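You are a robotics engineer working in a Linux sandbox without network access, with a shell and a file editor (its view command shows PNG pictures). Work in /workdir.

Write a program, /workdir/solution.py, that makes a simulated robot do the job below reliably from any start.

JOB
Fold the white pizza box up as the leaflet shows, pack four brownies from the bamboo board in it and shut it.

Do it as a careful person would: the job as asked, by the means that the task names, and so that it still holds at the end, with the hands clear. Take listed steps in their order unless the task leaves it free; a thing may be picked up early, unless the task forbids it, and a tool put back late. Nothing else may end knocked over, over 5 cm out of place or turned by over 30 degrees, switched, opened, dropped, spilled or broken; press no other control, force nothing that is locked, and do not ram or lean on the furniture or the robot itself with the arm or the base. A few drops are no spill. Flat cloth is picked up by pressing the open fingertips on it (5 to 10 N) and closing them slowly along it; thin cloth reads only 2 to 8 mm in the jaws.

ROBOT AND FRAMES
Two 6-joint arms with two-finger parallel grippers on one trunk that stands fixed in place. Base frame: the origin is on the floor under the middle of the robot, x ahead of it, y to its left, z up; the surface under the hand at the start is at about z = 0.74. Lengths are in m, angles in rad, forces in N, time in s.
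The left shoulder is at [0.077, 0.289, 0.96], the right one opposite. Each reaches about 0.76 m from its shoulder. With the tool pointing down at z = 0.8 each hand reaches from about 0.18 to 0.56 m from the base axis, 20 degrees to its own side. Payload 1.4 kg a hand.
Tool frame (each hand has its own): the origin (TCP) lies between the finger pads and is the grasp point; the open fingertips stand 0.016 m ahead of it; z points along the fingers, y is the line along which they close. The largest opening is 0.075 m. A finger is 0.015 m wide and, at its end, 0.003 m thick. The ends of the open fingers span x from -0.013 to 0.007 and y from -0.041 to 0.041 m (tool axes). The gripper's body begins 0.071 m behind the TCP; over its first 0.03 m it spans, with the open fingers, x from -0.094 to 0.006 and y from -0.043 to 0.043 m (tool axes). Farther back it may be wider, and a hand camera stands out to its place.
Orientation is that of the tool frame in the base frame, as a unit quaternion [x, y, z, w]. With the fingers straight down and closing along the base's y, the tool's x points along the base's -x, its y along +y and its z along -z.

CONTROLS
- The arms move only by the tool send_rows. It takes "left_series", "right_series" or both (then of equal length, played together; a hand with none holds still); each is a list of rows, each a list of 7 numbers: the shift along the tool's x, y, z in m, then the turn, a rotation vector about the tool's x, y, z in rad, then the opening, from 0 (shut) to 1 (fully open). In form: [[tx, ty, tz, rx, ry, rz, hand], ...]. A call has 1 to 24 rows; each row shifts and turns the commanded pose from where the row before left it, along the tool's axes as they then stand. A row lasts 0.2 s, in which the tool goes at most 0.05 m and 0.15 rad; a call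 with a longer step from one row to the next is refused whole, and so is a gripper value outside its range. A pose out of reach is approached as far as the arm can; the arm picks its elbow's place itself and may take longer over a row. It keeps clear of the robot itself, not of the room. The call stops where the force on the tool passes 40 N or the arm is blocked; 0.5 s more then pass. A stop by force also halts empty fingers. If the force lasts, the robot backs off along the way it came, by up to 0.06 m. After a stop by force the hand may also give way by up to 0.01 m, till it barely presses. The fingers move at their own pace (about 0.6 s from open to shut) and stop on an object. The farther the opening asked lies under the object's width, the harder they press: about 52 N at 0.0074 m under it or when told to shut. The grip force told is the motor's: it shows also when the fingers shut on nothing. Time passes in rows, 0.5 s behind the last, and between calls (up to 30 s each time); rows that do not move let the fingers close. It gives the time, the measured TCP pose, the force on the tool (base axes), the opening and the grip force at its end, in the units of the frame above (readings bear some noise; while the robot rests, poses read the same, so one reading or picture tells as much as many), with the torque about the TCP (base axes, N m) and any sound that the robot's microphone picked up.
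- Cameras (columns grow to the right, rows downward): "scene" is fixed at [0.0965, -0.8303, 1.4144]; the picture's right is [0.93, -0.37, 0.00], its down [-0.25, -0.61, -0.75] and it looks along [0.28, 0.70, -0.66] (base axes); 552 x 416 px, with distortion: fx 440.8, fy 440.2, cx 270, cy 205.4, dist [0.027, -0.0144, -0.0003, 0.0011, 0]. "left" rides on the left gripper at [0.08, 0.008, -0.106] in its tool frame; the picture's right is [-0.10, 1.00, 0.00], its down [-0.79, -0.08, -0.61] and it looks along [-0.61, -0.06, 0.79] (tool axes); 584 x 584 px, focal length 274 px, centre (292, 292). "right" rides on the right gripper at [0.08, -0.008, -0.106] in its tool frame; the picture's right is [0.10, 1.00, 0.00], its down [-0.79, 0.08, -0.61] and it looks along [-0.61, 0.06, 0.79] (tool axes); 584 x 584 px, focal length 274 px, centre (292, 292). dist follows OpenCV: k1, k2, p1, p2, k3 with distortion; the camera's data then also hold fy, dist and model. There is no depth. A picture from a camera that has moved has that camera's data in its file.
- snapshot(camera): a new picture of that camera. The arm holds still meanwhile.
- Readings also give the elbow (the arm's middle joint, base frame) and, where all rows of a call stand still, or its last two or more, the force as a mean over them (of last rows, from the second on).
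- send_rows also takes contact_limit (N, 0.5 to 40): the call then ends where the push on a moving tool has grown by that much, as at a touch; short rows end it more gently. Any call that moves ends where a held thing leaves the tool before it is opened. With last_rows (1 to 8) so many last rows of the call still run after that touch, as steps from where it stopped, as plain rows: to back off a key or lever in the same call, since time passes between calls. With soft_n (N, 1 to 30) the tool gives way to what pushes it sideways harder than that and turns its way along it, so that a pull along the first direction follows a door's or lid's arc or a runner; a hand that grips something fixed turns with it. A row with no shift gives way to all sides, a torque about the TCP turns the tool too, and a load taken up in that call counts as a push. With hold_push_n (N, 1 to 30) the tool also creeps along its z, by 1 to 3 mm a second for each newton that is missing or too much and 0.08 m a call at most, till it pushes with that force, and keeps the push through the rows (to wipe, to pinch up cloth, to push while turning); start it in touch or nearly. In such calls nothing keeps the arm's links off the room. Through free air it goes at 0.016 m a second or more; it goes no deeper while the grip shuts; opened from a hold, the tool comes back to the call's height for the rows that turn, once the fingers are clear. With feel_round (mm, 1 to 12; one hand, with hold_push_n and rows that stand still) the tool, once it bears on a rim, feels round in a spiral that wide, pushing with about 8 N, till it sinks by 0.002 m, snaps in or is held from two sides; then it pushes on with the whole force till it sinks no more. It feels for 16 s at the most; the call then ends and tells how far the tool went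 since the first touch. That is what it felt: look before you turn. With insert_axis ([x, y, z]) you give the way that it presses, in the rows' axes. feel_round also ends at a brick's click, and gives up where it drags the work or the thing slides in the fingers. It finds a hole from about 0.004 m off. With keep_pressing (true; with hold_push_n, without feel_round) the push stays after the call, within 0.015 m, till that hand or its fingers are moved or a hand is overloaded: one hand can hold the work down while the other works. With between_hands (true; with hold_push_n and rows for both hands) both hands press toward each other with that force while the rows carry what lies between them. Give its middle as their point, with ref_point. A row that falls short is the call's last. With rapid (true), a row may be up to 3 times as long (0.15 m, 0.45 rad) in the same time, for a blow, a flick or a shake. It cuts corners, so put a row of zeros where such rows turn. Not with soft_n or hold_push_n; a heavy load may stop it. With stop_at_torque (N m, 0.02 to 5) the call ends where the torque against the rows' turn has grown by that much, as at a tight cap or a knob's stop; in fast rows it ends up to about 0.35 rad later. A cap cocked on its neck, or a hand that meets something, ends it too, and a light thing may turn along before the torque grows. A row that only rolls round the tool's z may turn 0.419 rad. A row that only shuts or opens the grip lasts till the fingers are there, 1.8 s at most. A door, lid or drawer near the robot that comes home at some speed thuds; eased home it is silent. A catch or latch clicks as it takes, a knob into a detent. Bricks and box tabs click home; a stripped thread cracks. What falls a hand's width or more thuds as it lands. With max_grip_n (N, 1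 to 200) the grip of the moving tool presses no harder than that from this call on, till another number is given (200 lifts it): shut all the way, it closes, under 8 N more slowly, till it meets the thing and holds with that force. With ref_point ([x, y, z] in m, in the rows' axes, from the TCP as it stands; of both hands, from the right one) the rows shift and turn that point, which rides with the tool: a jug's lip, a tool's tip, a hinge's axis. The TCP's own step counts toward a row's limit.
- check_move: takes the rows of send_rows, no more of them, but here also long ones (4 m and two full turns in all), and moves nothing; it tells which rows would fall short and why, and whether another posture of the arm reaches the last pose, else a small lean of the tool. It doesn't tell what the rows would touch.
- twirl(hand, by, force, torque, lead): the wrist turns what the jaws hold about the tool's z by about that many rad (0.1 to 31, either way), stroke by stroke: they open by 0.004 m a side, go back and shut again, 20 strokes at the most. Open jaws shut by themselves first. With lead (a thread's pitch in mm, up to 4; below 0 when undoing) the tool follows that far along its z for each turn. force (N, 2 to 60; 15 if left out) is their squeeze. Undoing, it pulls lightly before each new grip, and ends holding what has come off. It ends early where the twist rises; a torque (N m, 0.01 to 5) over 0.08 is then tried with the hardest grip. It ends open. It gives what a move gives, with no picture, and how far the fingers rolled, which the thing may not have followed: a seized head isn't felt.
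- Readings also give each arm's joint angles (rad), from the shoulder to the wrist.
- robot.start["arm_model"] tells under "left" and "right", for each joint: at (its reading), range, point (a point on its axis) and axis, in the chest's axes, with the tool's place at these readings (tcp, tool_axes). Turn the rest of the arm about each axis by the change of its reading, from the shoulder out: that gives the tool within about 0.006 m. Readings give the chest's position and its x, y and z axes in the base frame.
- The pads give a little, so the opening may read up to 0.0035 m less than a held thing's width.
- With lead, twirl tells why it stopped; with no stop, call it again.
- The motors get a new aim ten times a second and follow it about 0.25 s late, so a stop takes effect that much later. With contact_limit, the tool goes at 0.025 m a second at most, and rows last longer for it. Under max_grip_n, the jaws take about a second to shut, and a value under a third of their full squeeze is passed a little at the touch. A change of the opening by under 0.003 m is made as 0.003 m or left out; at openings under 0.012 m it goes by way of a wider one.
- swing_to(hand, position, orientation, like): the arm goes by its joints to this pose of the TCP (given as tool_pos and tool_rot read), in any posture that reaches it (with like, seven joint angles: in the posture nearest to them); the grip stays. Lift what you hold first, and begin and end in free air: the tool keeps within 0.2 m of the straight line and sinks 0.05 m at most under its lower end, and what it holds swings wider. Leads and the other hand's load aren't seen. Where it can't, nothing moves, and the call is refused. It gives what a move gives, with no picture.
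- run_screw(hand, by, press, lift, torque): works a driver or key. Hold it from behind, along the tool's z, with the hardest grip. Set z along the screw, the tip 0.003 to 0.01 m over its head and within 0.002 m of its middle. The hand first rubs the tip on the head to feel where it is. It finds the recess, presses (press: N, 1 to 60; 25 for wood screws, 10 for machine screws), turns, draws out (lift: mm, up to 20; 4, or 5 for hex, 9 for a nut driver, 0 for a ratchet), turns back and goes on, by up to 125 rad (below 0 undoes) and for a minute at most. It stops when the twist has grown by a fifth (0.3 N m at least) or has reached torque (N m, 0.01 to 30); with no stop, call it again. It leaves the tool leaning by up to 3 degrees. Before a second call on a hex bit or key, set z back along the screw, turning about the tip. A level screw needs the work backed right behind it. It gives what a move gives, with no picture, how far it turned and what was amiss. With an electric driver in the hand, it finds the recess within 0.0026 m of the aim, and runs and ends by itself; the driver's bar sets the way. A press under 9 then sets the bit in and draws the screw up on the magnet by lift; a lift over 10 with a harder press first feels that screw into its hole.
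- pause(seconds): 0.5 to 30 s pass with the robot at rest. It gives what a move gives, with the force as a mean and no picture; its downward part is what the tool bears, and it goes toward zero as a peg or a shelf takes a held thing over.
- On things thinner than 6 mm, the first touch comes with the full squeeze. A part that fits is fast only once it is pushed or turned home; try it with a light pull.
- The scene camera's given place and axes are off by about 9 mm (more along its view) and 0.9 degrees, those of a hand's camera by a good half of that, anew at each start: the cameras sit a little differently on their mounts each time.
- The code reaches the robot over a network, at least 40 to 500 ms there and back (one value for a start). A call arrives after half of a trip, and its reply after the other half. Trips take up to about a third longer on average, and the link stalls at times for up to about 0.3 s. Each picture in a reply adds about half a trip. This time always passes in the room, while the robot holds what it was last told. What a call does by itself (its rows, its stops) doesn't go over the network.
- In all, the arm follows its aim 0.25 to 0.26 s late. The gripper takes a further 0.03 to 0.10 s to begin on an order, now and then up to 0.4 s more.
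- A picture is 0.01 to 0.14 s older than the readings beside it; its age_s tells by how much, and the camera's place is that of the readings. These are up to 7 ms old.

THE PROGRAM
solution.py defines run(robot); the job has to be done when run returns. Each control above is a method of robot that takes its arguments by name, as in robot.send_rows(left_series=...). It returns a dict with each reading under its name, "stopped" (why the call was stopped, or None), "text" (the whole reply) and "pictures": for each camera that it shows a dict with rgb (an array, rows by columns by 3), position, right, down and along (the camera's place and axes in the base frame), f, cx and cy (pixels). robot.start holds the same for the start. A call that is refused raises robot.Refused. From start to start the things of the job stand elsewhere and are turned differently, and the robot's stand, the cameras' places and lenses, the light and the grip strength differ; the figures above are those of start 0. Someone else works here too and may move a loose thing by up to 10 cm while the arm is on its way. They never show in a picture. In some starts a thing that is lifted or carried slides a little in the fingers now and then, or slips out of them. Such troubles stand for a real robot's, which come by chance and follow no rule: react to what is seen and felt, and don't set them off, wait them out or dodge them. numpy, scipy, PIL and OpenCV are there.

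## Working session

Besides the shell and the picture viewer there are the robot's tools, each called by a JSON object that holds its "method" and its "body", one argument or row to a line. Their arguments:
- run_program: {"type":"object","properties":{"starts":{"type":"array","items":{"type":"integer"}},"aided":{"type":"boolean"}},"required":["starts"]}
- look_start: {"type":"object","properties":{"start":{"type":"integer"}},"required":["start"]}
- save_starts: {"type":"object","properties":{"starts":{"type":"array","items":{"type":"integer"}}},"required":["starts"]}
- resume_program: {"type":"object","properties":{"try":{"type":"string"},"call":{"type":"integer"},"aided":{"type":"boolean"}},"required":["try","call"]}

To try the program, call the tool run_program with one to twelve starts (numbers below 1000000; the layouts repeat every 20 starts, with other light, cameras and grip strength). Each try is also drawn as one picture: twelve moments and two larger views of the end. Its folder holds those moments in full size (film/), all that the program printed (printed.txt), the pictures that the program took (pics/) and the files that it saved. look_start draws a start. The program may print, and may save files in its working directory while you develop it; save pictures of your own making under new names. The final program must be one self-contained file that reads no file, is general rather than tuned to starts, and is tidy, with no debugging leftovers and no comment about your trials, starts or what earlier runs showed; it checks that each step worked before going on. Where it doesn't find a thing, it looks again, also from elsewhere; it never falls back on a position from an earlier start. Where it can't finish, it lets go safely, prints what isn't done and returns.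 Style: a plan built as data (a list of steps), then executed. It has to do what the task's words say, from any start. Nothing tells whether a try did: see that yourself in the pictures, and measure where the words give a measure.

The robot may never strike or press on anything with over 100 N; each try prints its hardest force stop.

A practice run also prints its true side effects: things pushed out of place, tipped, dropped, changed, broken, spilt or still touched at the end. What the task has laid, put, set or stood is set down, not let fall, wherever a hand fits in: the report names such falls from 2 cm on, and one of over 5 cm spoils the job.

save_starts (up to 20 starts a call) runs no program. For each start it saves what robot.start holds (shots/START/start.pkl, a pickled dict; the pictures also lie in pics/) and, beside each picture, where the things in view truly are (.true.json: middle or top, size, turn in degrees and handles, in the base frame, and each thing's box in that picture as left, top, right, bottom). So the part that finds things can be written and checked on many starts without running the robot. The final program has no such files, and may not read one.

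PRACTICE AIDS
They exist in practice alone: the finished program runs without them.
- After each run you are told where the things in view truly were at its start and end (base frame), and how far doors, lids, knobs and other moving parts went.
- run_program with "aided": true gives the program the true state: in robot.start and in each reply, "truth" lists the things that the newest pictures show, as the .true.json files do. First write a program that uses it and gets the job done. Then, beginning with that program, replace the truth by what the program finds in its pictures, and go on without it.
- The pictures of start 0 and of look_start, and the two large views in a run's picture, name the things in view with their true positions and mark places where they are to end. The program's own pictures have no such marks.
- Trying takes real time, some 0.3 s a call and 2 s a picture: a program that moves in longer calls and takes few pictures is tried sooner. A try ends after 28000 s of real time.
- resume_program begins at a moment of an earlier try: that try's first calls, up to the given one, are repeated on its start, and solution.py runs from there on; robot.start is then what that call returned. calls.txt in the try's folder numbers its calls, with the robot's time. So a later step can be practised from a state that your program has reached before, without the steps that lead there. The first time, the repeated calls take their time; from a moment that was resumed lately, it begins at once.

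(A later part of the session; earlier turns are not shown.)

```bash
cd /workdir; cat p/60* p/70* tools/hook.py tools/lib.py
```

```text
# ---------------------------------------------------------------- getting ready, holding and shifting the blank

PARKED = {'left': frame(att(-10), (300, 170, 950)), 'right': frame(att(10), (300, -360, 970))}
# Attitudes and base-frame places from which each hand views the flat blank to learn its arm's errors.
SURVEY = {
    'right': [((-90, 30, 50), (360, -200, 850)), ((-105, 90, 30), (390, -300, 835)), ((-75, -90, 30), (450, -210, 850)),
              ((90, 30, 50), (380, -260, 850)), ((75, 45, 50), (480, -390, 850)), ((105, -135, 30), (320, -150, 835)),
              ((30, 150, 0), (420, -340, 825))],
    'left': [((-105, 15, 50), (420, -50, 850)), ((-105, -90, 50), (400, -60, 850)), ((-90, -120, 40), (350, -170, 840)),
             ((0, -15, 20), (370, -100, 840)), ((30, -15, 50), (380, -140, 850)), ((75, -105, 50), (440, -70, 850)),
             ((45, -135, 40), (380, -70, 835))],
}


def park(rig, *sides):
    for side in sides:
        getattr(rig, side).travel(PARKED[side])


def survey(rig):
    """Finds the blank and calibrates both arms on it."""
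    shots = {hand: [hand.snap()] for hand in rig.hands}
    park(rig, 'left')
    for hand in (rig.right, rig.left):
        for angles, place in SURVEY[hand.side]:
            hand.travel(frame(att(*angles), place), opening=OPEN)
            shots[hand].append(hand.snap())
        park(rig, hand.side)
        shifts = [mount_shift(picture, mount, hand.width) for picture, mount, _, _ in shots[hand]]
        shifts = [shift for shift in shifts if shift is not None]
        if len(shifts) >= 3:
            rig.world.set_mount(hand.side, np.median(shifts, 0))
    for hand in (rig.right, rig.left):
        seen = [rig.world.observe(hand.side, camera_at, hand.view(picture, camera_at, postures))
                for picture, _, camera_at, postures in shots[hand]]
        if sum(match is not None for match in seen) < 5:
            raise Setback('the flat blank was not seen well enough')
    rig.world.fix_arms()


class Bearing:
    """Keeps a point of the hand, which sticks where it touches, bearing with a set force while the hand turns."""

    def __init__(self, hand):
        self.hand, self.extra, self.twist = hand, np.zeros(3), np.zeros(3)

    def go(self, stances, push, steer=True, **options):
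        """Each stance is (attitude, place, tool point); errors of force and attitude correct the next move."""
        hand = self.hand
        hand.go(*[hand.aim(rotation(self.twist) @ axes, place, point, push + self.extra)
                  for axes, place, point in stances], **{'stride': 5, 'turn': 3, **options})
        self.extra = np.clip(self.extra + (0.5, 0.5, 0.7) * (push + hand.force), (-6, -6, -18), (6, 6, 18))
        if steer:
            self.twist = np.clip(self.twist + 0.6 * rotvec(stances[-1][0] @ hand.pose[:3, :3].T), -0.06, 0.06)

    def land(self, stance, force, **options):
        """Comes down from just above the card and builds up the force."""
        axes, place, point = stance
        self.hand.settle(axes, place + 3 * UP, point, **options)
        self.go([stance], -0.45 * force * UP, stride=3)
        for _ in range(3):
            self.go([stance], -force * UP)
            if abs(self.hand.force[2] - force) < 3.5:
                return
        if self.hand.force[2] < 0.6 * force:
            raise Setback('the fingers did not come to bear on the card')


def ease_off(hand, distance, point=TIP, **options):
    """Takes the load off a point of the hand, then draws the hand back along its fingers."""
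    axes, place = hand.pose[:3, :3], hand.where(point)
    hand.go(hand.aim(axes, place, point), hand.aim(axes, place + 5 * UP, point), stride=5)
    hand.go(hand.aim(axes, place + 5 * UP - distance * axes[:, 2], point), **options)


def must_look(hand, *doubts, **options):
    if not hand.look(*doubts, **options):
        raise Setback('the box was not where it was looked for')


def hover(hand, axes, place, *doubts, point=TIP, opening=None):
    """Goes to a place over the box and looks; follows the box if that has moved."""
    for _ in range(3):
        hand.travel(hand.aim(axes, place, point), opening=opening, max_grip_n=200)
        must_look(hand, *doubts)
        if np.linalg.norm((hand.where(point) - place)[:2]) < 25:
            return


def centre(rig, x, y, slack=7):
    """Slides the box, by two fingertips on its floor, until it stands square at this place of the table."""
    hand, axes, spot, force = rig.right, att(0), vec(0, -15, CARD), 16
    for attempt in range(4):
        if np.abs(rig.world.state[:3] - (x, y, 0)).max() < slack and abs(rig.world.state[2]) < 2.5 and not attempt:
            return
        hover(hand, axes, spot + 75 * UP, opening=OPEN)
        move = inverse(rig.world.box) @ on_table(x, y, 0)
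        yaw = np.degrees(rotvec(move[:3, :3])[2])
        if np.abs(move[:2, 3]).max() < slack and abs(yaw) < 2.5:
            return
        bearing = Bearing(hand)
        bearing.land((axes, spot, TIP), force)
        start, goal = hand.where(), apply(move, hand.where())
        drag = 0.4 * force * (goal - start) / max(np.linalg.norm(goal - start), 10)
        push, lead, spin = bearing.extra * UP - force * UP + drag, np.zeros(3), 0
        legs = int(max(np.linalg.norm(goal - start) / 25, abs(yaw) / 8)) + 1
        for share in between(0, 1, legs) + [1, 1]:
            place, turned = start + share * (goal - start), rz(share * yaw) @ axes
            hand.go(hand.aim(rz(spin) @ rotation(bearing.twist) @ turned, (place + lead) * (1, 1, 0) + CARD * UP, TIP,
                             push), stride=6, turn=2)
            miss, lag = (place - hand.where()) * (1, 1, 0), np.degrees(rotvec(turned @ hand.pose[:3, :3].T)[2])
            if share == 1 and np.linalg.norm(miss) < 2.5 and abs(lag) < 1:
                break
            lead, spin = np.clip(lead + 0.8 * miss, -15, 15), np.clip(spin + 0.8 * lag, -5, 5)
            push[2] += 0.6 * (hand.force[2] - force)
        held = rig.world.box @ hand.pose @ inverse(frame(axes, start - axes @ TIP))
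        ease_off(hand, 60)
        rig.world.state[:3] = *held[:2, 3], np.degrees(rotvec(held[:3, :3])[2])
    raise Setback('the box could not be slid to its place')


# ---------------------------------------------------------------- raising flaps that lie flat on the table

class Flap:
    """A flap as the right hand works it: one fingertip bears on the card inside the crease, the other takes the edge."""

    def __init__(self, hinges, outward, crease, length, sideways, face):
        self.hinges, self.outward, self.crease = hinges, outward, crease
        self.length, self.sideways, self.face = length, sideways, face

    def angle(self, rig):
        return sum(rig.folds[name] for name in self.hinges)

    def doubt(self, low, high):
        return [dict.fromkeys(self.hinges, angle / len(self.hinges)) for angle in np.arange(low, high + 1, 3)]

    def stance(self, tilt, width, inset, height=0):
        axes = att(self.face, self.outward, tilt)
        side = -np.sign(axes[:, 1] @ rz(self.outward)[:, 0])
        return axes, rz(self.outward) @ (self.crease - inset, self.sideways, CARD + height), pad(side, width + 3)


FLAPS = {
    'far wall': Flap(['far wall'], 0, 86.5, 48.5, -10, 90),
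    'near wall': Flap(['near wall'], 180, 86.5, 48.5, 10, 90),
    'inner wall': Flap(['rim', 'inner'], 90, 143, 49.8, 15, 0),
    'far wing': Flap(['far wing'], 0, 81.2, 41.2, -235, -90),
    'near wing': Flap(['near wing'], 180, 81.2, 41.2, 235, -90),
    'flap': Flap(['flap'], -90, 313.4, 39.9, 0, 0),
}
BEARING_FORCE, EDGE_GRIP = 22, 10


def roll_edge_up(hand, flap, bearing, tilt, inset):
    """Rolls the hand about the bearing fingertip, which lifts the gripped edge, until the roll ends or it slips."""
    for goal in (4, 9, 14, 20, 26, 31, 36):
        width = hand.width
        bearing.go([flap.stance(goal, width, inset)], -BEARING_FORCE * UP, max_grip_n=EDGE_GRIP)
        tilt = goal
        if hand.width < width - 5:
            break
    width = hand.width
    hand.go(hand.aim(*flap.stance(tilt, width, inset, 1)), hand.aim(*flap.stance(tilt, width + 10, inset, 7)),
            opening=[width, width + 10], stride=12, max_grip_n=200)


def close_upright(hand, flap, bearing, inset):
    """Shuts the jaws on a half raised flap and bends it past upright; tells whether the flap gave."""
    for width in (32, 22, 12):
        bearing.go([flap.stance(0, width, inset)], -18 * UP, opening=width, max_grip_n=14, stride=4)
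        if hand.width > width + 7:
            hand.grip(0, EDGE_GRIP)
            return False
    hand.go(hand.aim(*flap.stance(4, 8, inset - 2), -8 * UP), hand.aim(*flap.stance(8, 3, 4)), opening=0, max_grip_n=25)
    hand.go(hand.aim(*flap.stance(19, 3, 5, 4)))
    hand.go(hand.aim(*flap.stance(0, 3, 4, 5)))
    hand.go(hand.aim(*flap.stance(0, 55, 7, 6)), opening=55, max_grip_n=200)
    return True


def raise_flap(rig, name):
    """Works a flap up stroke by stroke; it springs part of the way back after each."""
    hand, flap, bent = rig.right, FLAPS[name], False
    for _ in range(10):
        axes, place, point = flap.stance(0, 65, 12, 62)
        hover(hand, axes, place, flap.doubt(0, 66), point=point, opening=65)
        angle = flap.angle(rig)
        if bent and angle > 45:
            return
        flat, inset = angle < 4, 13 if angle < 25 else 8
        tilt, width = -3.2 if flat else -1, min(OPEN, inset + flap.length * cos(angle) + (4 if flat else 7))
        hand.go(hand.aim(*flap.stance(tilt, width, inset, 14)), opening=width)
        must_look(hand, moved=2)
        bearing = Bearing(hand)
        bearing.land(flap.stance(tilt, width, inset), BEARING_FORCE)
        hand.grip(0, EDGE_GRIP)
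        bent = angle > 33 and close_upright(hand, flap, bearing, inset)
        if not bent:
            roll_edge_up(hand, flap, bearing, tilt, inset)
        hand.go(hand.aim(*flap.stance(0, 65, inset, 50)), opening=65)
    raise Setback(f'the {name} did not come up')


import pickle as _pk, sys as _sys, base64 as _b64, traceback as _tb
_KEY={'far wall':'left side','near wall':'right side','far front ear':'left front ear','near front ear':'right front ear','far back ear':'left back ear','near back ear':'right back ear','front':'front wall','rim':'wall top','inner':'inner wall','back':'back wall','lid':'lid','far wing':'left lid wing','near wing':'right lid wing','flap':'lid flap'}
_SH=dict(zip(_KEY,'F N Ff Nf Fb Nb fr rim in bk lid Fw Nw flap'.split()))
class _D: log=[]; n=0; ang=dict.fromkeys(_KEY,0.); shown={}; truth=[]; box=None; shots=[]; states={}; data=[]; step=''; t=0; gauge=None
def say(*a): _D.log.append(' '.join(map(str,a))); open('log.txt','w').write('\n'.join(_D.log)+'\n')
def fmt(v,d=0): return '('+','.join(f'{k:.{d}f}' for k in v).replace('-0,','0,')+')'
def _news():
    now={_SH[k]:f'{v:.0f}'.replace('-0','0') for k,v in _D.ang.items()}
    if _D.box: b=_D.box; now['box']=f"{fmt(np.array(b['centre'][:2])*1000)}{(b['yaw']+360)%360-180:.0f}"+(f"t{b['tilt']}" if b['tilt'] else '')
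    out=' '.join(f'{k}={v}' for k,v in now.items() if v!=_D.shown.get(k,'0')); _D.shown.update(now); return out
def _caller():
    f=_sys._getframe(2); own=('go','grip','shift','travel','settle','send','land','look','must_look','hover','_send','_look','_obs','<listcomp>','ease_off','servo')
    first=None
    while f and f.f_code.co_name in own:
        if f.f_code.co_name in('travel','settle','land','grip','ease_off','servo'): first=f.f_code.co_name
        f=f.f_back
    return (first+':' if first else '')+f.f_code.co_name[:9]
class _Robot:
    def __init__(s,r): s.r=r; s.start=r.start; s.Refused=r.Refused; s.note(r.start)
    def note(s,r):
        _D.truth=r.get('truth') or []; th={t['name'].replace('white pizza box ',''):t for t in _D.truth}; _D.t=r.get('time',0)
        _D.ang.update({k:th[v]['now'] for k,v in _KEY.items() if v in th}); _D.box=th.get('white pizza box',_D.box); _D.live={k for k,v in _KEY.items() if v in th}; return r
    def __getattr__(s,k):
        def f(**kw):
            r=s.note(getattr(s.r,k)(**kw)); _D.n+=1
            x=[l for l in r['text'].split('\n') if not l.startswith(('left_','right_','chest','time','left joints','right joints','stops so'))]
            if x and k=='send_rows': say('   !',' / '.join(x)[:200])
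            return r
        return f
_aim0=Hand.aim
def _aim(s,axes,place,point=TIP,push=(0,0,0)): s._pt=point; s._pl=np.array(place,float); s._ax=axes; return _aim0(s,axes,place,point,push)
Hand.aim=_aim
_send0=Rig.send
def _send(g,rows,**kw):
    c=_caller()
    try: _send0(g,rows,**kw)
    finally:
        for h in rows:
            p=h.where(getattr(h,'_pt',TIP)); _D.data.append((_D.step,c,h.side,h.commanded,h.read_pose,h.joints,h.read('ft_force'),h.read('torque')))
            if not c.startswith('travel') or np.linalg.norm(h.force)>4.5:
                e=f"e{fmt(p-h._pl)} r{fmt(np.degrees(rotvec(h.pose[:3,:3]@h._ax.T)))}" if hasattr(h,'_pl') else ''
                say(f"{_D.n} {c} {h.side[0].upper()}{fmt(p)} {e} F{fmt(h.force)} w{h.width:.0f} g{h.read('grip_force'):.0f} |",_news())
Rig.send=_send
_snap0=Hand.snap
def _snap(s):
    r=_snap0(s); _D.cur=dict(n=_D.n,step=_D.step,cam=s.side,png=cv2.imencode('.png',r[0]['rgb'])[1],pic={k:v for k,v in r[0].items() if k!='rgb'},last={k:v for k,v in s.rig.reply.items() if k not in('pictures','truth')},truth=_D.truth,ang=dict(_D.ang),live=_D.live,box=_D.box)
    _D.shots.append(_D.cur); return r
Hand.snap=_snap
_obs0=World.observe
def _obs(w,side,camera_at,view,doubts=()):
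    before=w.state[:3].copy(); f0=dict(w.folds)
    if not _D.step.startswith('survey'): _D.cur.update(state=w.state.copy(),cov=w.covariance[:3,:3].copy(),folds=f0,doubts=doubts)
    m=_obs0(w,side,camera_at,view,doubts); bad=''
    if not _D.step.startswith('survey'):
        _D.cur.update(after=w.state[:3].copy(),est=dict(w.folds))
        if _D.truth: bad=' '.join(f'{_SH[k]}~{w.folds[k]:.0f}/{_D.ang[k]:.0f}' for k in _KEY if abs(w.folds[k]-_D.ang[k])>3 and k in _D.live)
        else: bad=' '.join(f'{_SH[k]}~{w.folds[k]:.0f}' for k in _KEY if abs(w.folds[k]-f0[k])>2.5)
        say(f'{_D.n} look {side[0].upper()}',f'{m.found:.0f}/{m.sought:.0f} s{m.surprise:.0f}' if m else 'FAILED','d'+fmt(w.state[:3]-before),'sd'+fmt(np.sqrt(np.diag(w.covariance)[:3]),1),bad,'|',_news())
        if TRUE_FOLDS: w.folds.update({k:max(v,0) for k,v in _D.ang.items()})
    elif not m or m.found<0.85*m.sought or m.surprise>15: say('survey',side,f'{m.found:.0f}/{m.sought:.0f} s{m.surprise:.0f}' if m else 'FAILED')
    return m
World.observe=_obs
def _keep(g): return _b64.b64encode(_pk.dumps(dict(model=g._model,state=g.world.state.tolist(),cov=g.world.covariance.tolist(),folds={k:float(v) for k,v in g.world.folds.items()},hands=[(h.commanded.tolist(),float(h.opening)) for h in g.hands],ang=_D.ang,memo=getattr(g,'memo',None)))).decode()
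def peek(rig,*cams):
    for c in cams or ('scene',): rig.robot.snapshot(camera=c)
    say('   ',_news())
    if TRUE_FOLDS: rig.world.folds.update({k:max(v,0) for k,v in _D.ang.items()})
def _begin(robot):
    r=_Robot(robot); S=_pk.loads(_b64.b64decode(STATE)) if STATE else None
    if S: r.start={**r.pause(seconds=0.5),'arm_model':S['model']}
    g=Rig(r); g._model=r.start['arm_model']
    if S:
        g.world.state=np.array(S['state']); g.world.covariance=np.array(S['cov']); g.world.folds=S['folds']; _D.ang={**S['ang'],**{k:_D.ang[k] for k in _D.live}}
        for h,(c,o) in zip(g.hands,S['hands']): h.commanded=np.array(c); h.opening=o
        if S['memo'] is not None: g.memo=S['memo']
    return g
def _mark(g,name):
    _D.step=name; _D.states[_D.n]=_keep(g); say('==',name,f'@{_D.n} t{_D.t:.0f}')
def _end(g):
    _mark(g,'end'); peek(g); _D.states['n']=_D.n
    for k in ('states','shots','data'): _pk.dump(getattr(_D,k),open(k+'.pkl','wb'))
def run(robot):
    g=_begin(robot)
    try:
        for step in STEPS: _mark(g,' '.join(map(str,(step[0].__name__,*step[1:])))); step[0](g,*step[1:])
    except Setback as e: say('SETBACK',e)
    except Exception: say(_tb.format_exc()[-700:])
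    _end(g)
STATE=None; TRUE_FOLDS=True
import os,sys,glob,pickle,time; os.chdir('/workdir')
for _f in sorted(glob.glob('/workdir/p/*.py')): exec(compile(open(_f).read(),_f,'exec'))
from PIL import Image
from scipy.spatial.transform import Rotation as Rot
np.set_printoptions(precision=2,suppress=True,linewidth=200); A=np.array
def fmt(v,d=0): return '('+','.join(f'{k:.{d}f}' for k in v)+')'
def start(k): return pickle.load(open(f'/workdir/shots/{k}/start.pkl','rb'))
_s=start(0); ARMS={h:Arm(_s['arm_model'][h],frame(A(_s['chest axes']).T,A(_s['chest position'])*1000)) for h in ('left','right')}
def pose_of(last,h): return frame(Rot.from_quat(last[h+'_tool_rot']).as_matrix(),A(last[h+'_tool_pos'])*1000)
def joints_of(last,h): return ARMS[h].solve(pose_of(last,h),A(last[h+'_joint angles'])[JOINTS])[0]
def shots(run):
    S=pickle.load(open(f'/workdir/runs/{run}/shots.pkl','rb'))
    for s in S: s['pic']['rgb']=cv2.imdecode(s['png'],1)
    return S
def overlay(view,m,k=1):
    im=view.rgb.astype(np.uint8).copy(); im[view.clear<0.5]=im[view.clear<0.5]//2+A([0,0,70],np.uint8); im=cv2.resize(im,None,fx=k,fy=k)
    if m is None or not m.sought: return im
    o=Outline(m.folds,m.camera[:3,3]); px=view.project(o,m.camera[None],slice(None))[0][0]
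    for j in np.flatnonzero(m.weights>0): cv2.circle(im,tuple(np.rint((px[j]+.5)*k-.5).astype(int).tolist()),1,(0,200,0) if m.hits[j] else (255,0,0),-1)
    return im
def sheet(ims,cols,scale=1):
    ims=[cv2.resize(i,None,fx=scale,fy=scale,interpolation=cv2.INTER_AREA) for i in ims]; H=max(i.shape[0] for i in ims); W=max(i.shape[1] for i in ims)
    o=np.zeros((H*-(-len(ims)//cols),W*cols,3),np.uint8)
    for n,i in enumerate(ims): o[n//cols*H:n//cols*H+i.shape[0],n%cols*W:n%cols*W+i.shape[1]]=i
    Image.fromarray(o).save('/workdir/tmp/a.png')
def see(w,h,pic,last):
    q=joints_of(last,h); M=inverse(pose_of(last,h))@camera_pose(pic); cam=lambda e:ARMS[h].true_pose(q,e)@nudged(M,e[11:])
    sp=np.vstack([ARMS[k].spheres(joints_of(last,k),ARMS[k].true_pose(joints_of(last,k),w.errors(k)),last[k+'_width']*1000) for k in ARMS])
    sp[:,:3]=apply(inverse(cam(w.errors(h))),sp[:,:3]); return View(pic,sp),cam,M
```

```bash
cd /workdir; cat w/ctl.py w/s1.py w/s2.py w/s3.py
```

```text
KEY={'far':'left side','near':'right side','far front ear':'left front ear','near front ear':'right front ear','far back ear':'left back ear','near back ear':'right back ear','front':'front wall','rim':'wall top','inner':'inner wall','back':'back wall','lid':'lid','far wing':'left lid wing','near wing':'right lid wing','flap':'lid flap'}
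SHORT=dict(zip(KEY,'F N Ff Nf Fb Nb fr rim in bk lid Fw Nw flap'.split()))
KP=A([250,250,150,20,14,12.])
class Hand:
    hold=(DOWN,None)
    def __init__(s,g,name,M):
        s.g=g; s.name=name; s.arm=Arm(MODEL[name],CHEST); s.M=M; s.d=np.zeros(3); s.Re=np.eye(3)
        s.cmd=s.pose(); s.opening=s.width if s.width>1 else 0; s.pt=TIP
    def read(s,k): return s.g.last[s.name+'_'+k]
    def pose(s): return T(Rot.from_quat(s.read('tool_rot')).as_matrix(),s.read('tool_pos'))
    @property
    def width(s): return s.read('width')*1000
    @property
    def q(s): return A(s.read('joint angles'))[[0,1,3,4,5,6]]
    def force(s): return s.g.B[:3,:3].T@A(s.g.last.get(s.name+'_mean force',s.read('ft_force')))
    def torque(s): return s.g.B[:3,:3].T@A(s.read('torque'))
    def true(s):
        P=s.pose(); return np.linalg.inv(s.g.B)@T(s.Re@P[:3,:3],P[:3,3]+s.d)
    def where(s,pt=TIP): return xf(s.true(),A(pt)/1000)*1000
    def at(s,Rm,p,pt=TIP,push=None):
        X=s.g.B@T(Rm,(A(p)-Rm@pt)/1000); P=T(s.Re.T@X[:3,:3],X[:3,3]-s.d); s.pt=pt
        if push is None: return P
        q,_=s.arm.ik(P,s.q); _,J,_=s.arm.fk(q,True); F=s.g.B[:3,:3]@A(push,float)
        d=J@(J.T@np.r_[F,np.cross(P[:3,:3]@pt/1000,F)]/KP)
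        return T(cv2.Rodrigues(d[3:])[0]@P[:3,:3],P[:3,3]+d[:3])
    def rows(s,poses,opening=None,step=30,turn=7.5,start=None):
        """(pose, opening) for each row on the way through the poses."""
        out=[]; cur=s.cmd if start is None else start; ops=np.broadcast_to(s.opening if opening is None else opening,len(poses))
        for P,o in zip(poses,ops):
            d=P[:3,3]-cur[:3,3]; rv=Rot.from_matrix(cur[:3,:3].T@P[:3,:3]).as_rotvec()
            n=max(1,int(np.ceil(max(np.linalg.norm(d)*1000/step,np.degrees(np.linalg.norm(rv))/turn)-1e-6)))
            out+=[(T(cur[:3,:3]@Rot.from_rotvec(rv*i/n).as_matrix(),cur[:3,3]+d*i/n),float(o)) for i in range(1,n+1)]; cur=P
        return out
    def series(s,rows):
        out=[]
        for P,o in rows:
            D=np.linalg.inv(s.cmd)@P; out.append([*map(float,D[:3,3]),*map(float,Rot.from_matrix(D[:3,:3]).as_rotvec()),float(np.clip(o/75,0,1))]); s.cmd=P; s.opening=o
        return out
    def go(s,poses,opening=None,step=30,turn=7.5,tag=None,**kw):
        if isinstance(poses,np.ndarray): poses=[poses]
        s.g.send({s:s.rows(poses,opening,step,turn)},tag,**kw)
    def grip(s,opening,force=200,tag=None,n=1): s.go([s.cmd]*n,opening,tag=tag,max_grip_n=force)
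    def shift(s,d,**kw):
        P=s.cmd.copy(); P[:3,3]+=s.g.B[:3,:3]@A(d)/1000; s.go(P,**kw)
    def back(s,mm,**kw): s.go(s.cmd@T(np.eye(3),[0,0,-mm/1000]),**kw)
    def path(s,P,start):
        """Poses along the straight line in joint space to P."""
        q0=s.arm.ik(start,s.q)[0]; q1,m=s.arm.ik(P)
        if m<0: say('unreachable',s.name,fmt(P[:3,3],3),fmt(np.degrees(q1)),m); raise Stop()
        out=[]; prev=start
        for t in np.linspace(0,1,101)[1:-1]:
            X=s.arm.fk(q0+t*(q1-q0))
            if np.linalg.norm(X[:3,3]-prev[:3,3])>0.035 or np.linalg.norm(cv2.Rodrigues(prev[:3,:3].T@X[:3,:3])[0])>0.11: out.append(X); prev=X
        return out+[P]
    def travel(s,*Ps,opening=None,**kw):
        rows=[]; cur=s.cmd
        for P in Ps: rows+=s.rows(s.path(P,cur),opening,49,8.5,cur); cur=P
        s.g.send({s:rows},**kw)
    def sync(s):
        P=s.pose(); s.g.note(s.g.r.swing_to(hand=s.name,position=P[:3,3].tolist(),orientation=Rot.from_matrix(P[:3,:3]).as_quat().tolist())); s.cmd=P
    def look(s,name=None):
        g=s.g; p=g.snap(s.name,name); X=s.true()
        r=fit(p,X@s.M,g.ang,sig=(0.004,0.03),reach=(20,14,9,6,4,3,3),pivot=X[:3,3])
        if r is None: say('  look failed'); return
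        Xw=g.B@r['C']@np.linalg.inv(s.M); P=s.pose()
        if r['n']>0.4*r['of'] and np.abs(Xw[:3,3]-P[:3,3]).max()<0.012: s.d=Xw[:3,3]-P[:3,3]; s.Re=Xw[:3,:3]@P[:3,:3].T
        if g.verbose or r['n']<0.6*r['of']: say('  look',s.name,r['n'],r['of'],fmt(r['x'][:3]*1000,1),fmt(np.degrees(r['x'][3:]),1),'sd',fmt(np.sqrt(np.diag(r['cov'])[:3])*1000,1))
    def show(s,tag=''):
        g=s.g; e=g.B[:3,:3].T@(s.pose()[:3,3]-s.cmd[:3,3])*1000
        say(f"[{g.n}] {tag} {s.name[0].upper()}{fmt(s.where(s.pt))} e{fmt(e)} F{fmt(s.force())} w{s.width:.0f} g{s.read('grip_force'):.0f} |",g.news())
STATE=None
STATES={}
DATA=[]
SHOTS=[]
class Rig:
    verbose=False; step=''
    def __init__(g,robot):
        g.r=robot; g.n=0; g.ang={}; g.shown={}; g.truth={}; g.brownies=[]; fresh=robot.start['time']<0.1
        g.B=A(STATE['B']) if STATE and 'B' in STATE else np.eye(4)
        g.note(robot.start if fresh else robot.pause(seconds=0.5)); g.snap('scene')
        g.L,g.R=[Hand(g,h,A(MOUNT[h])) for h in ('left','right')]
        for h in (g.L,g.R):
            if fresh: h.M=calibrate_mount(robot.start['pictures'][h.name],h.pose(),h.width/1000)[0]
            elif STATE: h.__dict__.update({k:(A(v) if k!='hold' else (A(v[0]),A(v[1]))) for k,v in STATE[h.name].items()}); h.opening=float(h.opening)
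            else: h.sync()
        if STATE: g.ang={**STATE['ang'],**g.ang}
    def keep(g):
        L=lambda v:np.round(v,6).tolist() if v is not None else 0
        if hasattr(g,'R'): STATES[g.n]={**{h.name:{'cmd':L(h.cmd),'d':L(h.d),'Re':L(h.Re),'M':L(h.M),'opening':L(h.opening),'hold':[L(h.hold[0]),L(h.hold[1])]} for h in (g.L,g.R)},'ang':dict(g.ang),'B':L(g.B)}
    def note(g,r,moved=True):
        if moved: g.last=r
        g.n+=1; th=r.get('truth') or []; g.truth={t['name'].replace('white pizza box ',''):t for t in th}
        g.ang.update({k:g.truth[v]['now'] for k,v in KEY.items() if v in g.truth})
        g.brownies=[t for t in th if t['name']=='brownie']; g.keep()
    def peek(g,*cams):
        for c in cams: g.snap(c)
        say('   ',g.news())
    def box(g):
        th=g.truth; src=[];dst=[]; F=panel_frames(g.ang); b=th.get('white pizza box'); ax=[]
        if b and b['tilt']>1: return
        if b: src.append([0,0]); dst.append(b['centre'][:2]); ax.append(b['yaw']+180)
        for n in ('far','near','back','front','lid','flap','rim','inner'):
            if KEY[n] in th:
                t=th[KEY[n]]; src.append(xf(F[n],A([*BLANK[n][1],1.4])/1000)[:2]); dst.append(t['pivot'][:2]); ax.append(np.degrees(np.angle(complex(*t['axis'][:2])/complex(*BLANK[n][2]))))
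        if not src: return
        src=A(src)@[1,1j]; dst=A(dst)@[1,1j]; z=((dst-dst.mean())*np.conj(src-src.mean())).sum()+0.002*np.exp(1j*np.radians(ax)).sum()*np.sign(np.cos(np.radians(ax))).mean(); z/=abs(z); o=dst.mean()-z*src.mean()
        g.B=T(rz(np.degrees(np.angle(z))),[o.real,o.imag,0.74])
    def news(g):
        b=g.truth.get('white pizza box'); now={SHORT[k]:f'{v:.0f}'.replace('-0','0') for k,v in g.ang.items()}
        if b: now['box']=f"{fmt(A(b['centre'])*1000-[0,0,740])}{(b['yaw']+360)%360-180:.0f}t{b['tilt']}"
        out=' '.join(f'{k}={v}' for k,v in now.items() if v!=g.shown.get(k,'0')); g.shown.update(now); return out
    def snap(g,c,name=None):
        r=g.r.snapshot(camera=c); g.note(r,False); g.box(); p=r['pictures'][c]
        if c!='scene' and hasattr(g,'R'):
            h=g.L if c=='left' else g.R
            SHOTS.append(dict(n=g.n,step=g.step,cam=c,png=cv2.imencode('.png',p['rgb'])[1],pic={k:v for k,v in p.items() if k!='rgb'},last={k:v for k,v in g.last.items() if k not in('pictures','truth')},truth=r.get('truth'),B=g.B,ang=dict(g.ang),M=h.M,d=h.d,Re=h.Re,cmd=h.cmd))
        if name: pickle.dump(dict(pic=p,last={k:v for k,v in g.last.items() if k!='pictures'},truth=r.get('truth'),B=g.B,ang=dict(g.ang)),open(name+'.pkl','wb'))
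        return p
    def send(g,rows,tag=None,**kw):
        n=max(map(len,rows.values())); rows={h:r+r[-1:]*(n-len(r)) for h,r in rows.items()}
        while n:
            g.note(g.r.send_rows(**{h.name+'_series':h.series(r[:24]) for h,r in rows.items()},**kw)); text=g.last['text']; done=min(n,24)
            DATA.extend((h.name,h.cmd,h.pose(),h.q,A(h.read('ft_force')),A(h.read('torque'))) for h in rows)
            x=[l for l in text.split('\n') if not l.startswith(('left_','right_','chest','time','left joints','right joints','stops so'))]
            if x: say('   !',' / '.join(x)[:200])
            if g.last['stopped'] and 'left the tool' in text:
                done=int(re.search(r'row (\d+)',text)[1])-1
                for h in (g.L,g.R):
                    if h not in rows: rows[h]=[(h.cmd,h.opening)]*n
                    h.cmd=h.pose()
                lead={h:h.rows([r[done][0]],r[done][1],12,4) for h,r in rows.items()}; k=max(map(len,lead.values()))
                rows={h:lead[h]+lead[h][-1:]*(k-len(lead[h]))+r[done+1:] for h,r in rows.items()}; n+=k-done-1; continue
            if g.last['stopped'] or 'out of reach' in text:
                for h in rows: h.show(tag)
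                for h in (g.L,g.R): h.cmd=h.pose()
                raise Stop()
            rows={h:r[done:] for h,r in rows.items()}; n-=done
        if tag is not None:
            for h in rows: h.show(tag)
    def servo(g,legs,gain=0.8,tag=None,bias=None,**kw):
        """Each leg gives some hands (attitude, place, tool point, push, opening); what a hand lags is added to its next aim."""
        bias={} if bias is None else bias
        for leg in legs:
            g.send({h:h.rows([h.at(Rm,A(p)+bias.get(h,0),pt,push)],w,5,3) for h,(Rm,p,pt,push,w) in leg.items()},tag,**kw)
            for h,(Rm,p,pt,push,w) in leg.items(): bias[h]=np.clip(bias.get(h,0)+gain*(A(p)-h.where(pt)),-25,25)
        return bias
def run(robot):
    g=Rig(robot)
    try:
        for step in STEPS:
            g.keep(); g.step=' '.join(map(str,(step[0].__name__,*step[1:]))); say('==',step[0].__name__,*step[1:],f'@{g.n}'); step[0](g,*step[1:])
    except Exception as e: say('STOPPED',repr(e))
    g.snap('scene','end'); say(f'[{g.n}] end',g.news()); pickle.dump(STATES,open('states.pkl','wb')); pickle.dump(SHOTS,open('shots.pkl','wb')); pickle.dump(DATA,open('data.pkl','wb'))
PARK={'left':T(att(-10),[0.30,0.17,0.95]),'right':T(att(10),[0.30,-0.36,0.97])}
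def park(g,*names):
    for n in names: h=g.L if n=='L' else g.R; h.travel(PARK[h.name])
FLAPS={'far':(0,86.5,48.5,-10,90,('far',)),'near':(180,86.5,48.5,10,90,('near',)),'hook':(90,143,49.8,15,0,('rim','inner')),'flap':(-90,313.4,39.9,0,0,('flap',))}
def flap_pose(h,name):
    out,c,L,lat,face,_=FLAPS[name]
    def at(t,w,d,dz=0,F=0):
        Rt=att(face,out,t); side=-np.sign(Rt[:,1]@rz(out)[:,0])
        return h.at(Rt,rz(out)@[c-d,lat,2.8+dz],pad(side,w),[0,0,-F] if F else None)
    return at
def raise_side(g,wall,tries=7):
    h=g.R; out,c,L,lat,face,hinges=FLAPS[wall]; at=flap_pose(h,wall)
    h.travel(at(0,65,12,75),opening=65,max_grip_n=200)
    for k in range(tries):
        a=sum(g.ang[k] for k in hinges); flat=a<3; d=12 if a<25 else 7; w0=min(75,d+L*cos(a)+(4.5 if flat else 8)); t=-3.3 if flat else -1
        h.go(at(t,w0,d,12+L*sin(a)*(k>0)),w0,max_grip_n=200); h.look(); g.snap('scene')
        h.go(at(t,w0,d,4)); h.go(at(t,w0,d,0),step=3)
        h.go(at(t,w0,d,0,10),step=4); dz=0
        s=np.linalg.norm(at(t,w0,d,0,20)[:3,3]-at(t,w0,d,0,10)[:3,3])
        dz=np.clip((h.force()[2]-13)*0.3,-2,3)
        for i in range(6):
            h.go(at(t,w0,d,dz,19),step=4)
            if not flat or 0.5+h.torque()@rz(out)[:,1]/(w0/1000*h.force()[2])>0.55: break
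            t+=0.7
        h.grip(0,11,tag=f'squeeze dz{dz:.1f} t{t:.1f}')
        if a>34:
            h.go([at(t,w,d,dz,15) for w in np.linspace(h.width,12,5)],max_grip_n=14,tag='close')
            h.go([at(4,8,d-3,dz,8),at(8,3,3,0)],max_grip_n=25,tag='roll')
            if h.width<8:
                h.go(at(19,3,4,4),tag='over'); h.go(at(0,3,3,5)); h.go(at(0,55,6,6),55,max_grip_n=200,tag='let go'); break
        else:
            s=L*sin(a); wf=lambda t: d*cos(t)+np.sqrt(L*L-(s+d*sin(t))**2)
            ts=np.linspace(t,36,19)[1:]
            h.go([at(x,wf(x),d,dz,19) for x in ts[:6]],max_grip_n=11,tag='roll')
            h.go([at(x,wf(x),d,dz,19) for x in ts[6:]],max_grip_n=9,tag='roll')
        w=h.width; t=36 if a<=34 else 8
        h.go([at(t,w,d,1),at(t,w+8,d,6)],[w,w+8],max_grip_n=200); h.go(at(0,65,d,45),65,tag='up')
    h.go(at(0,55,6,75))
STEPS=[(raise_side,'near'),(raise_side,'far'),(park,'R')]
HOME=(0.38,-0.21,0)
def hand(g,n): return g.L if n=='L' else g.R
def land(h,Rm,p,F,w=75,high=70):
    """Sets the open fingertips down on the card and presses."""
    p=A(p,float); up=A([0,0,1.]); h.travel(h.at(Rm,p-high*Rm[:,2]),opening=w,max_grip_n=200); h.go(h.at(Rm,p-25*Rm[:,2])); h.look()
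    h.go(h.at(Rm,p+4*up)); h.go(h.at(Rm,p),step=3); h.go(h.at(Rm,p,push=-8*up),step=4)
    p=p+up*np.clip((h.force()[2]-10)*0.3,-2,3); h.go(h.at(Rm,p,push=-F*up),step=4,tag='land'); h.hold=(Rm,p)
def lift(h,mm=70):
    Rm,p=h.hold; X=h.true(); now=h.where(); h.go([h.at(X[:3,:3],now),h.at(X[:3,:3],now-6*Rm[:,2])],step=4); h.back(mm)
def slide(g,to=HOME):
    h=g.R; g.snap('scene'); land(h,att(0),[0,-20,2.8],10); Rm,p=h.hold; X0=h.true(); off=np.zeros(3)
    g.B=T(rz(to[2]),[to[0],to[1],0.74]); want=xf(X0,TIP/1000)*1000; turn=0
    for k in range(3):
        h.go(h.at(rz(turn)@Rm,p+off,push=[0,0,-10]),step=8,turn=2,tag='slide')
        e=(want-h.where())*[1,1,0]; D=X0[:3,:3]@h.true()[:3,:3].T; a=np.degrees(np.arctan2(D[1,0],D[0,0]))
        if np.linalg.norm(e)<3 and abs(a)<1: break
        off+=e; turn+=a
    lift(h); g.snap('scene'); h.show('slid')
PIN={'R':('R',att(0),(5,-25),75),'L near':('L',att(-65,-65,24),(-48,25),60),'L far':('L',att(-55,-55,28),(35,45),70)}
def pin(g,name,F=20):
    n,Rm,p,w=PIN[name]; g.snap('scene'); land(hand(g,n),Rm,[*p,2.8],F,w,70)
def unpin(g,n): lift(hand(g,n),60); park(g,n)
def on_panel(g,name,uv,out=0,**ang):
    """Point of the blank (flat coordinates), `out` mm off the panel's outer face, with some hinges set otherwise."""
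    return xf(panel_frames({**g.ang,**{k.replace('_',' '):v for k,v in ang.items()}})[name],A([*uv,-out])/1000)*1000
def against(h,Rm,p,n,up=18,w=0,side=0,gap=0):
    """Pose in which the finger, `up` mm above its end, touches point p while pushing along n."""
    hx,hy=3.5+0.39*up,2.5+0.33*up; k=Rm.T@n; k=k[:2]/np.linalg.norm(k[:2])
    if side: hy/=2
    c=A([7-hx,side*(w/2+hy),16-up]); return h.at(Rm,p,c+np.r_[k*(hx*abs(k[0])+hy*abs(k[1])+gap),0])
def normal(g,name,**ang): return panel_frames({**g.ang,**ang})[name][:3,2]
EAR={'far front ear':('R',att(90,70,10)),'far back ear':('R',att(-90,-60,4)),'near back ear':('R',att(-90,0,2)),'near front ear':('L',att(-88,-85,18))}
def fold_ear(g,name):
    n,Rm=EAR[name]; h=hand(g,n); su=1 if 'far' in name else -1; sv=1 if 'front' in name else -1; wall=name.split()[0]
    outer=np.sign(Rm[0,1])*su
    def at(side,w,e,a,gap=0,up=22,dz=0,s=37):
        k={name:e,wall:a}; p=on_panel(g,name,(su*133,sv*(88.2+s)),**k)+[0,0,dz]
        return against(h,Rm,p,normal(g,name,**k)*[1,1,0],up,w,side,gap),w
    def jaws(u0,u1,v,z=26): return h.at(Rm,[su*(u0+u1)/2,sv*v,z]),u1-u0
    def path(*P,**kw): h.go([p[0] for p in P],[p[1] for p in P],**{'step':9,**kw})
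    a=g.ang[wall]; e0=g.ang[name]; w=40
    h.travel(at(outer,w,e0,a,8,28,50)[0],opening=w,max_grip_n=10); h.look(); path(at(outer,w,e0,a,8,28),step=15)
    path(*[at(outer,w,e,np.interp(e,[0,20],[a,70]),0,np.interp(e,[0,45],[28,20])) for e in (0,10,20,30,45,60,75,90,105,120)],tag='in')
    path(at(outer,w,95,65,0,20),at(outer,w,70,60,4,20),at(outer,w,70,60,4,20,40),tag='off')
    a=g.ang[wall]; e0=max(g.ang[name],55)
    path(at(-outer,30,e0,a,10,25,40),at(-outer,30,e0,a,10,25),step=15)
    path(*[at(-outer,w,e,65,0,25) for w,e in ((50,75),(62,90),(66,105))],jaws(56,120,64),jaws(66,112,55),tag='in')
    path(jaws(78,110,52),jaws(88,108,50),jaws(92,106,50),tag=None); h.grip(8,14,tag='pinch')
    path(jaws(70,112,55),jaws(56,120,64),at(-outer,64,100,60,0,25),at(-outer,55,85,60,5,25),at(-outer,55,85,60,5,25,50),tag='off',step=15); g.snap('scene'); say(g.news())
def via(g,n,face,p,az=0,tilt=0): h=hand(g,n); h.travel(h.at(att(face,az,tilt),p))
def press_in(h,at,t,w,d,F=19):
    h.go(at(t,w,d,4)); h.go(at(t,w,d,0),step=3); h.go(at(t,w,d,0,10),step=4)
    dz=np.clip((h.force()[2]-13)*0.3,-2,3); h.go(at(t,w,d,dz,F),step=4); return dz
def curl(g):
    h=g.R; at=flap_pose(h,'hook'); d=46; g.snap('scene')
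    h.travel(at(-1,75,d,85),opening=75,max_grip_n=200); h.go(at(-1,75,d,60)); h.look(); dz=press_in(h,at,-1,75,d)
    for P in (((4,68),(10,63),(17,59),(25,55)),((33,52),(40,48),(42,40)),((42,32),(42,24),(42,18)),((42,13),(42,9),(42,9))):
        h.go([at(t,w,d,dz,19) for t,w in P],[w for t,w in P],turn=3,max_grip_n=30,tag='curl')
    P=((42,25),(40,45),(25,60),(10,70),(0,75)); h.go([at(t,w,d,dz,12) for t,w in P],[w for t,w in P],turn=4,max_grip_n=200,tag='open')
    h.go(at(0,75,d,4),step=4); h.go(at(0,75,d,80),tag='up'); g.snap('scene')
def front_up(g,top=90,u=-15):
    h=g.L; Rm=att(0,-90,30); side=np.sign(Rm[1,1]); g.snap('scene'); upw=-Rm[:,2]
    def at(p,dv=0,dz=0,push=None): return h.at(Rm,p+[0,dv,dz],pad(side,75),push)
    def load(f,radial,r=50): return rx(f)@[0,-radial,7*min(f,0.38*f+8)/r]
    def lip(f): return on_panel(g,'inner',(u,146.5),front=f)-2.5*upw
    def under(f,b=13): return on_panel(g,'front',(u,139.7),front=f)-b*upw if f<60 else on_panel(g,'front',(u,139.7-b),front=f)
    h.travel(at(lip(0),10,70),opening=75,max_grip_n=200); h.go(at(lip(0),10,25)); h.look(); h.go(at(lip(0),8,3)); h.go([at(lip(0),8,-1.5),at(lip(0),-1,-1.5),at(lip(0),-1,-1,load(0,4))],step=3,tag='touch')
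    h.go([at(lip(f),push=load(f,4)) for f in range(4,21,4)],step=5,tag='lift')
    h.go([at(lip(f),push=load(f,4)) for f in range(25,51,5)],step=5,tag='lift')
    if g.ang['front']<30: raise Stop()
    h.go([at(lip(f),d) for f,d in ((40,4),(30,10),(20,15))],tag='off')
    f0=g.ang['front']; b=min(13,under(f0,0)[2]-3)
    h.go([at(under(f0,b),15),at(under(f0,b),0)],step=8,tag='under')
    h.go([at(under(f,b),push=load(f,1.5)) for f in np.linspace(f0,55,7)],step=5,tag='lift')
    for f in (65,75,85,95,105): h.go(at(under(f,b),push=load(f,1.5,40)),step=5,tag='lift')
    g.snap('scene','f')
    h.go([at(under(f,b)) for f in (90,75,60,50)]+[at(under(50,b),15),at(under(50,b),15,50)],tag='off')
```

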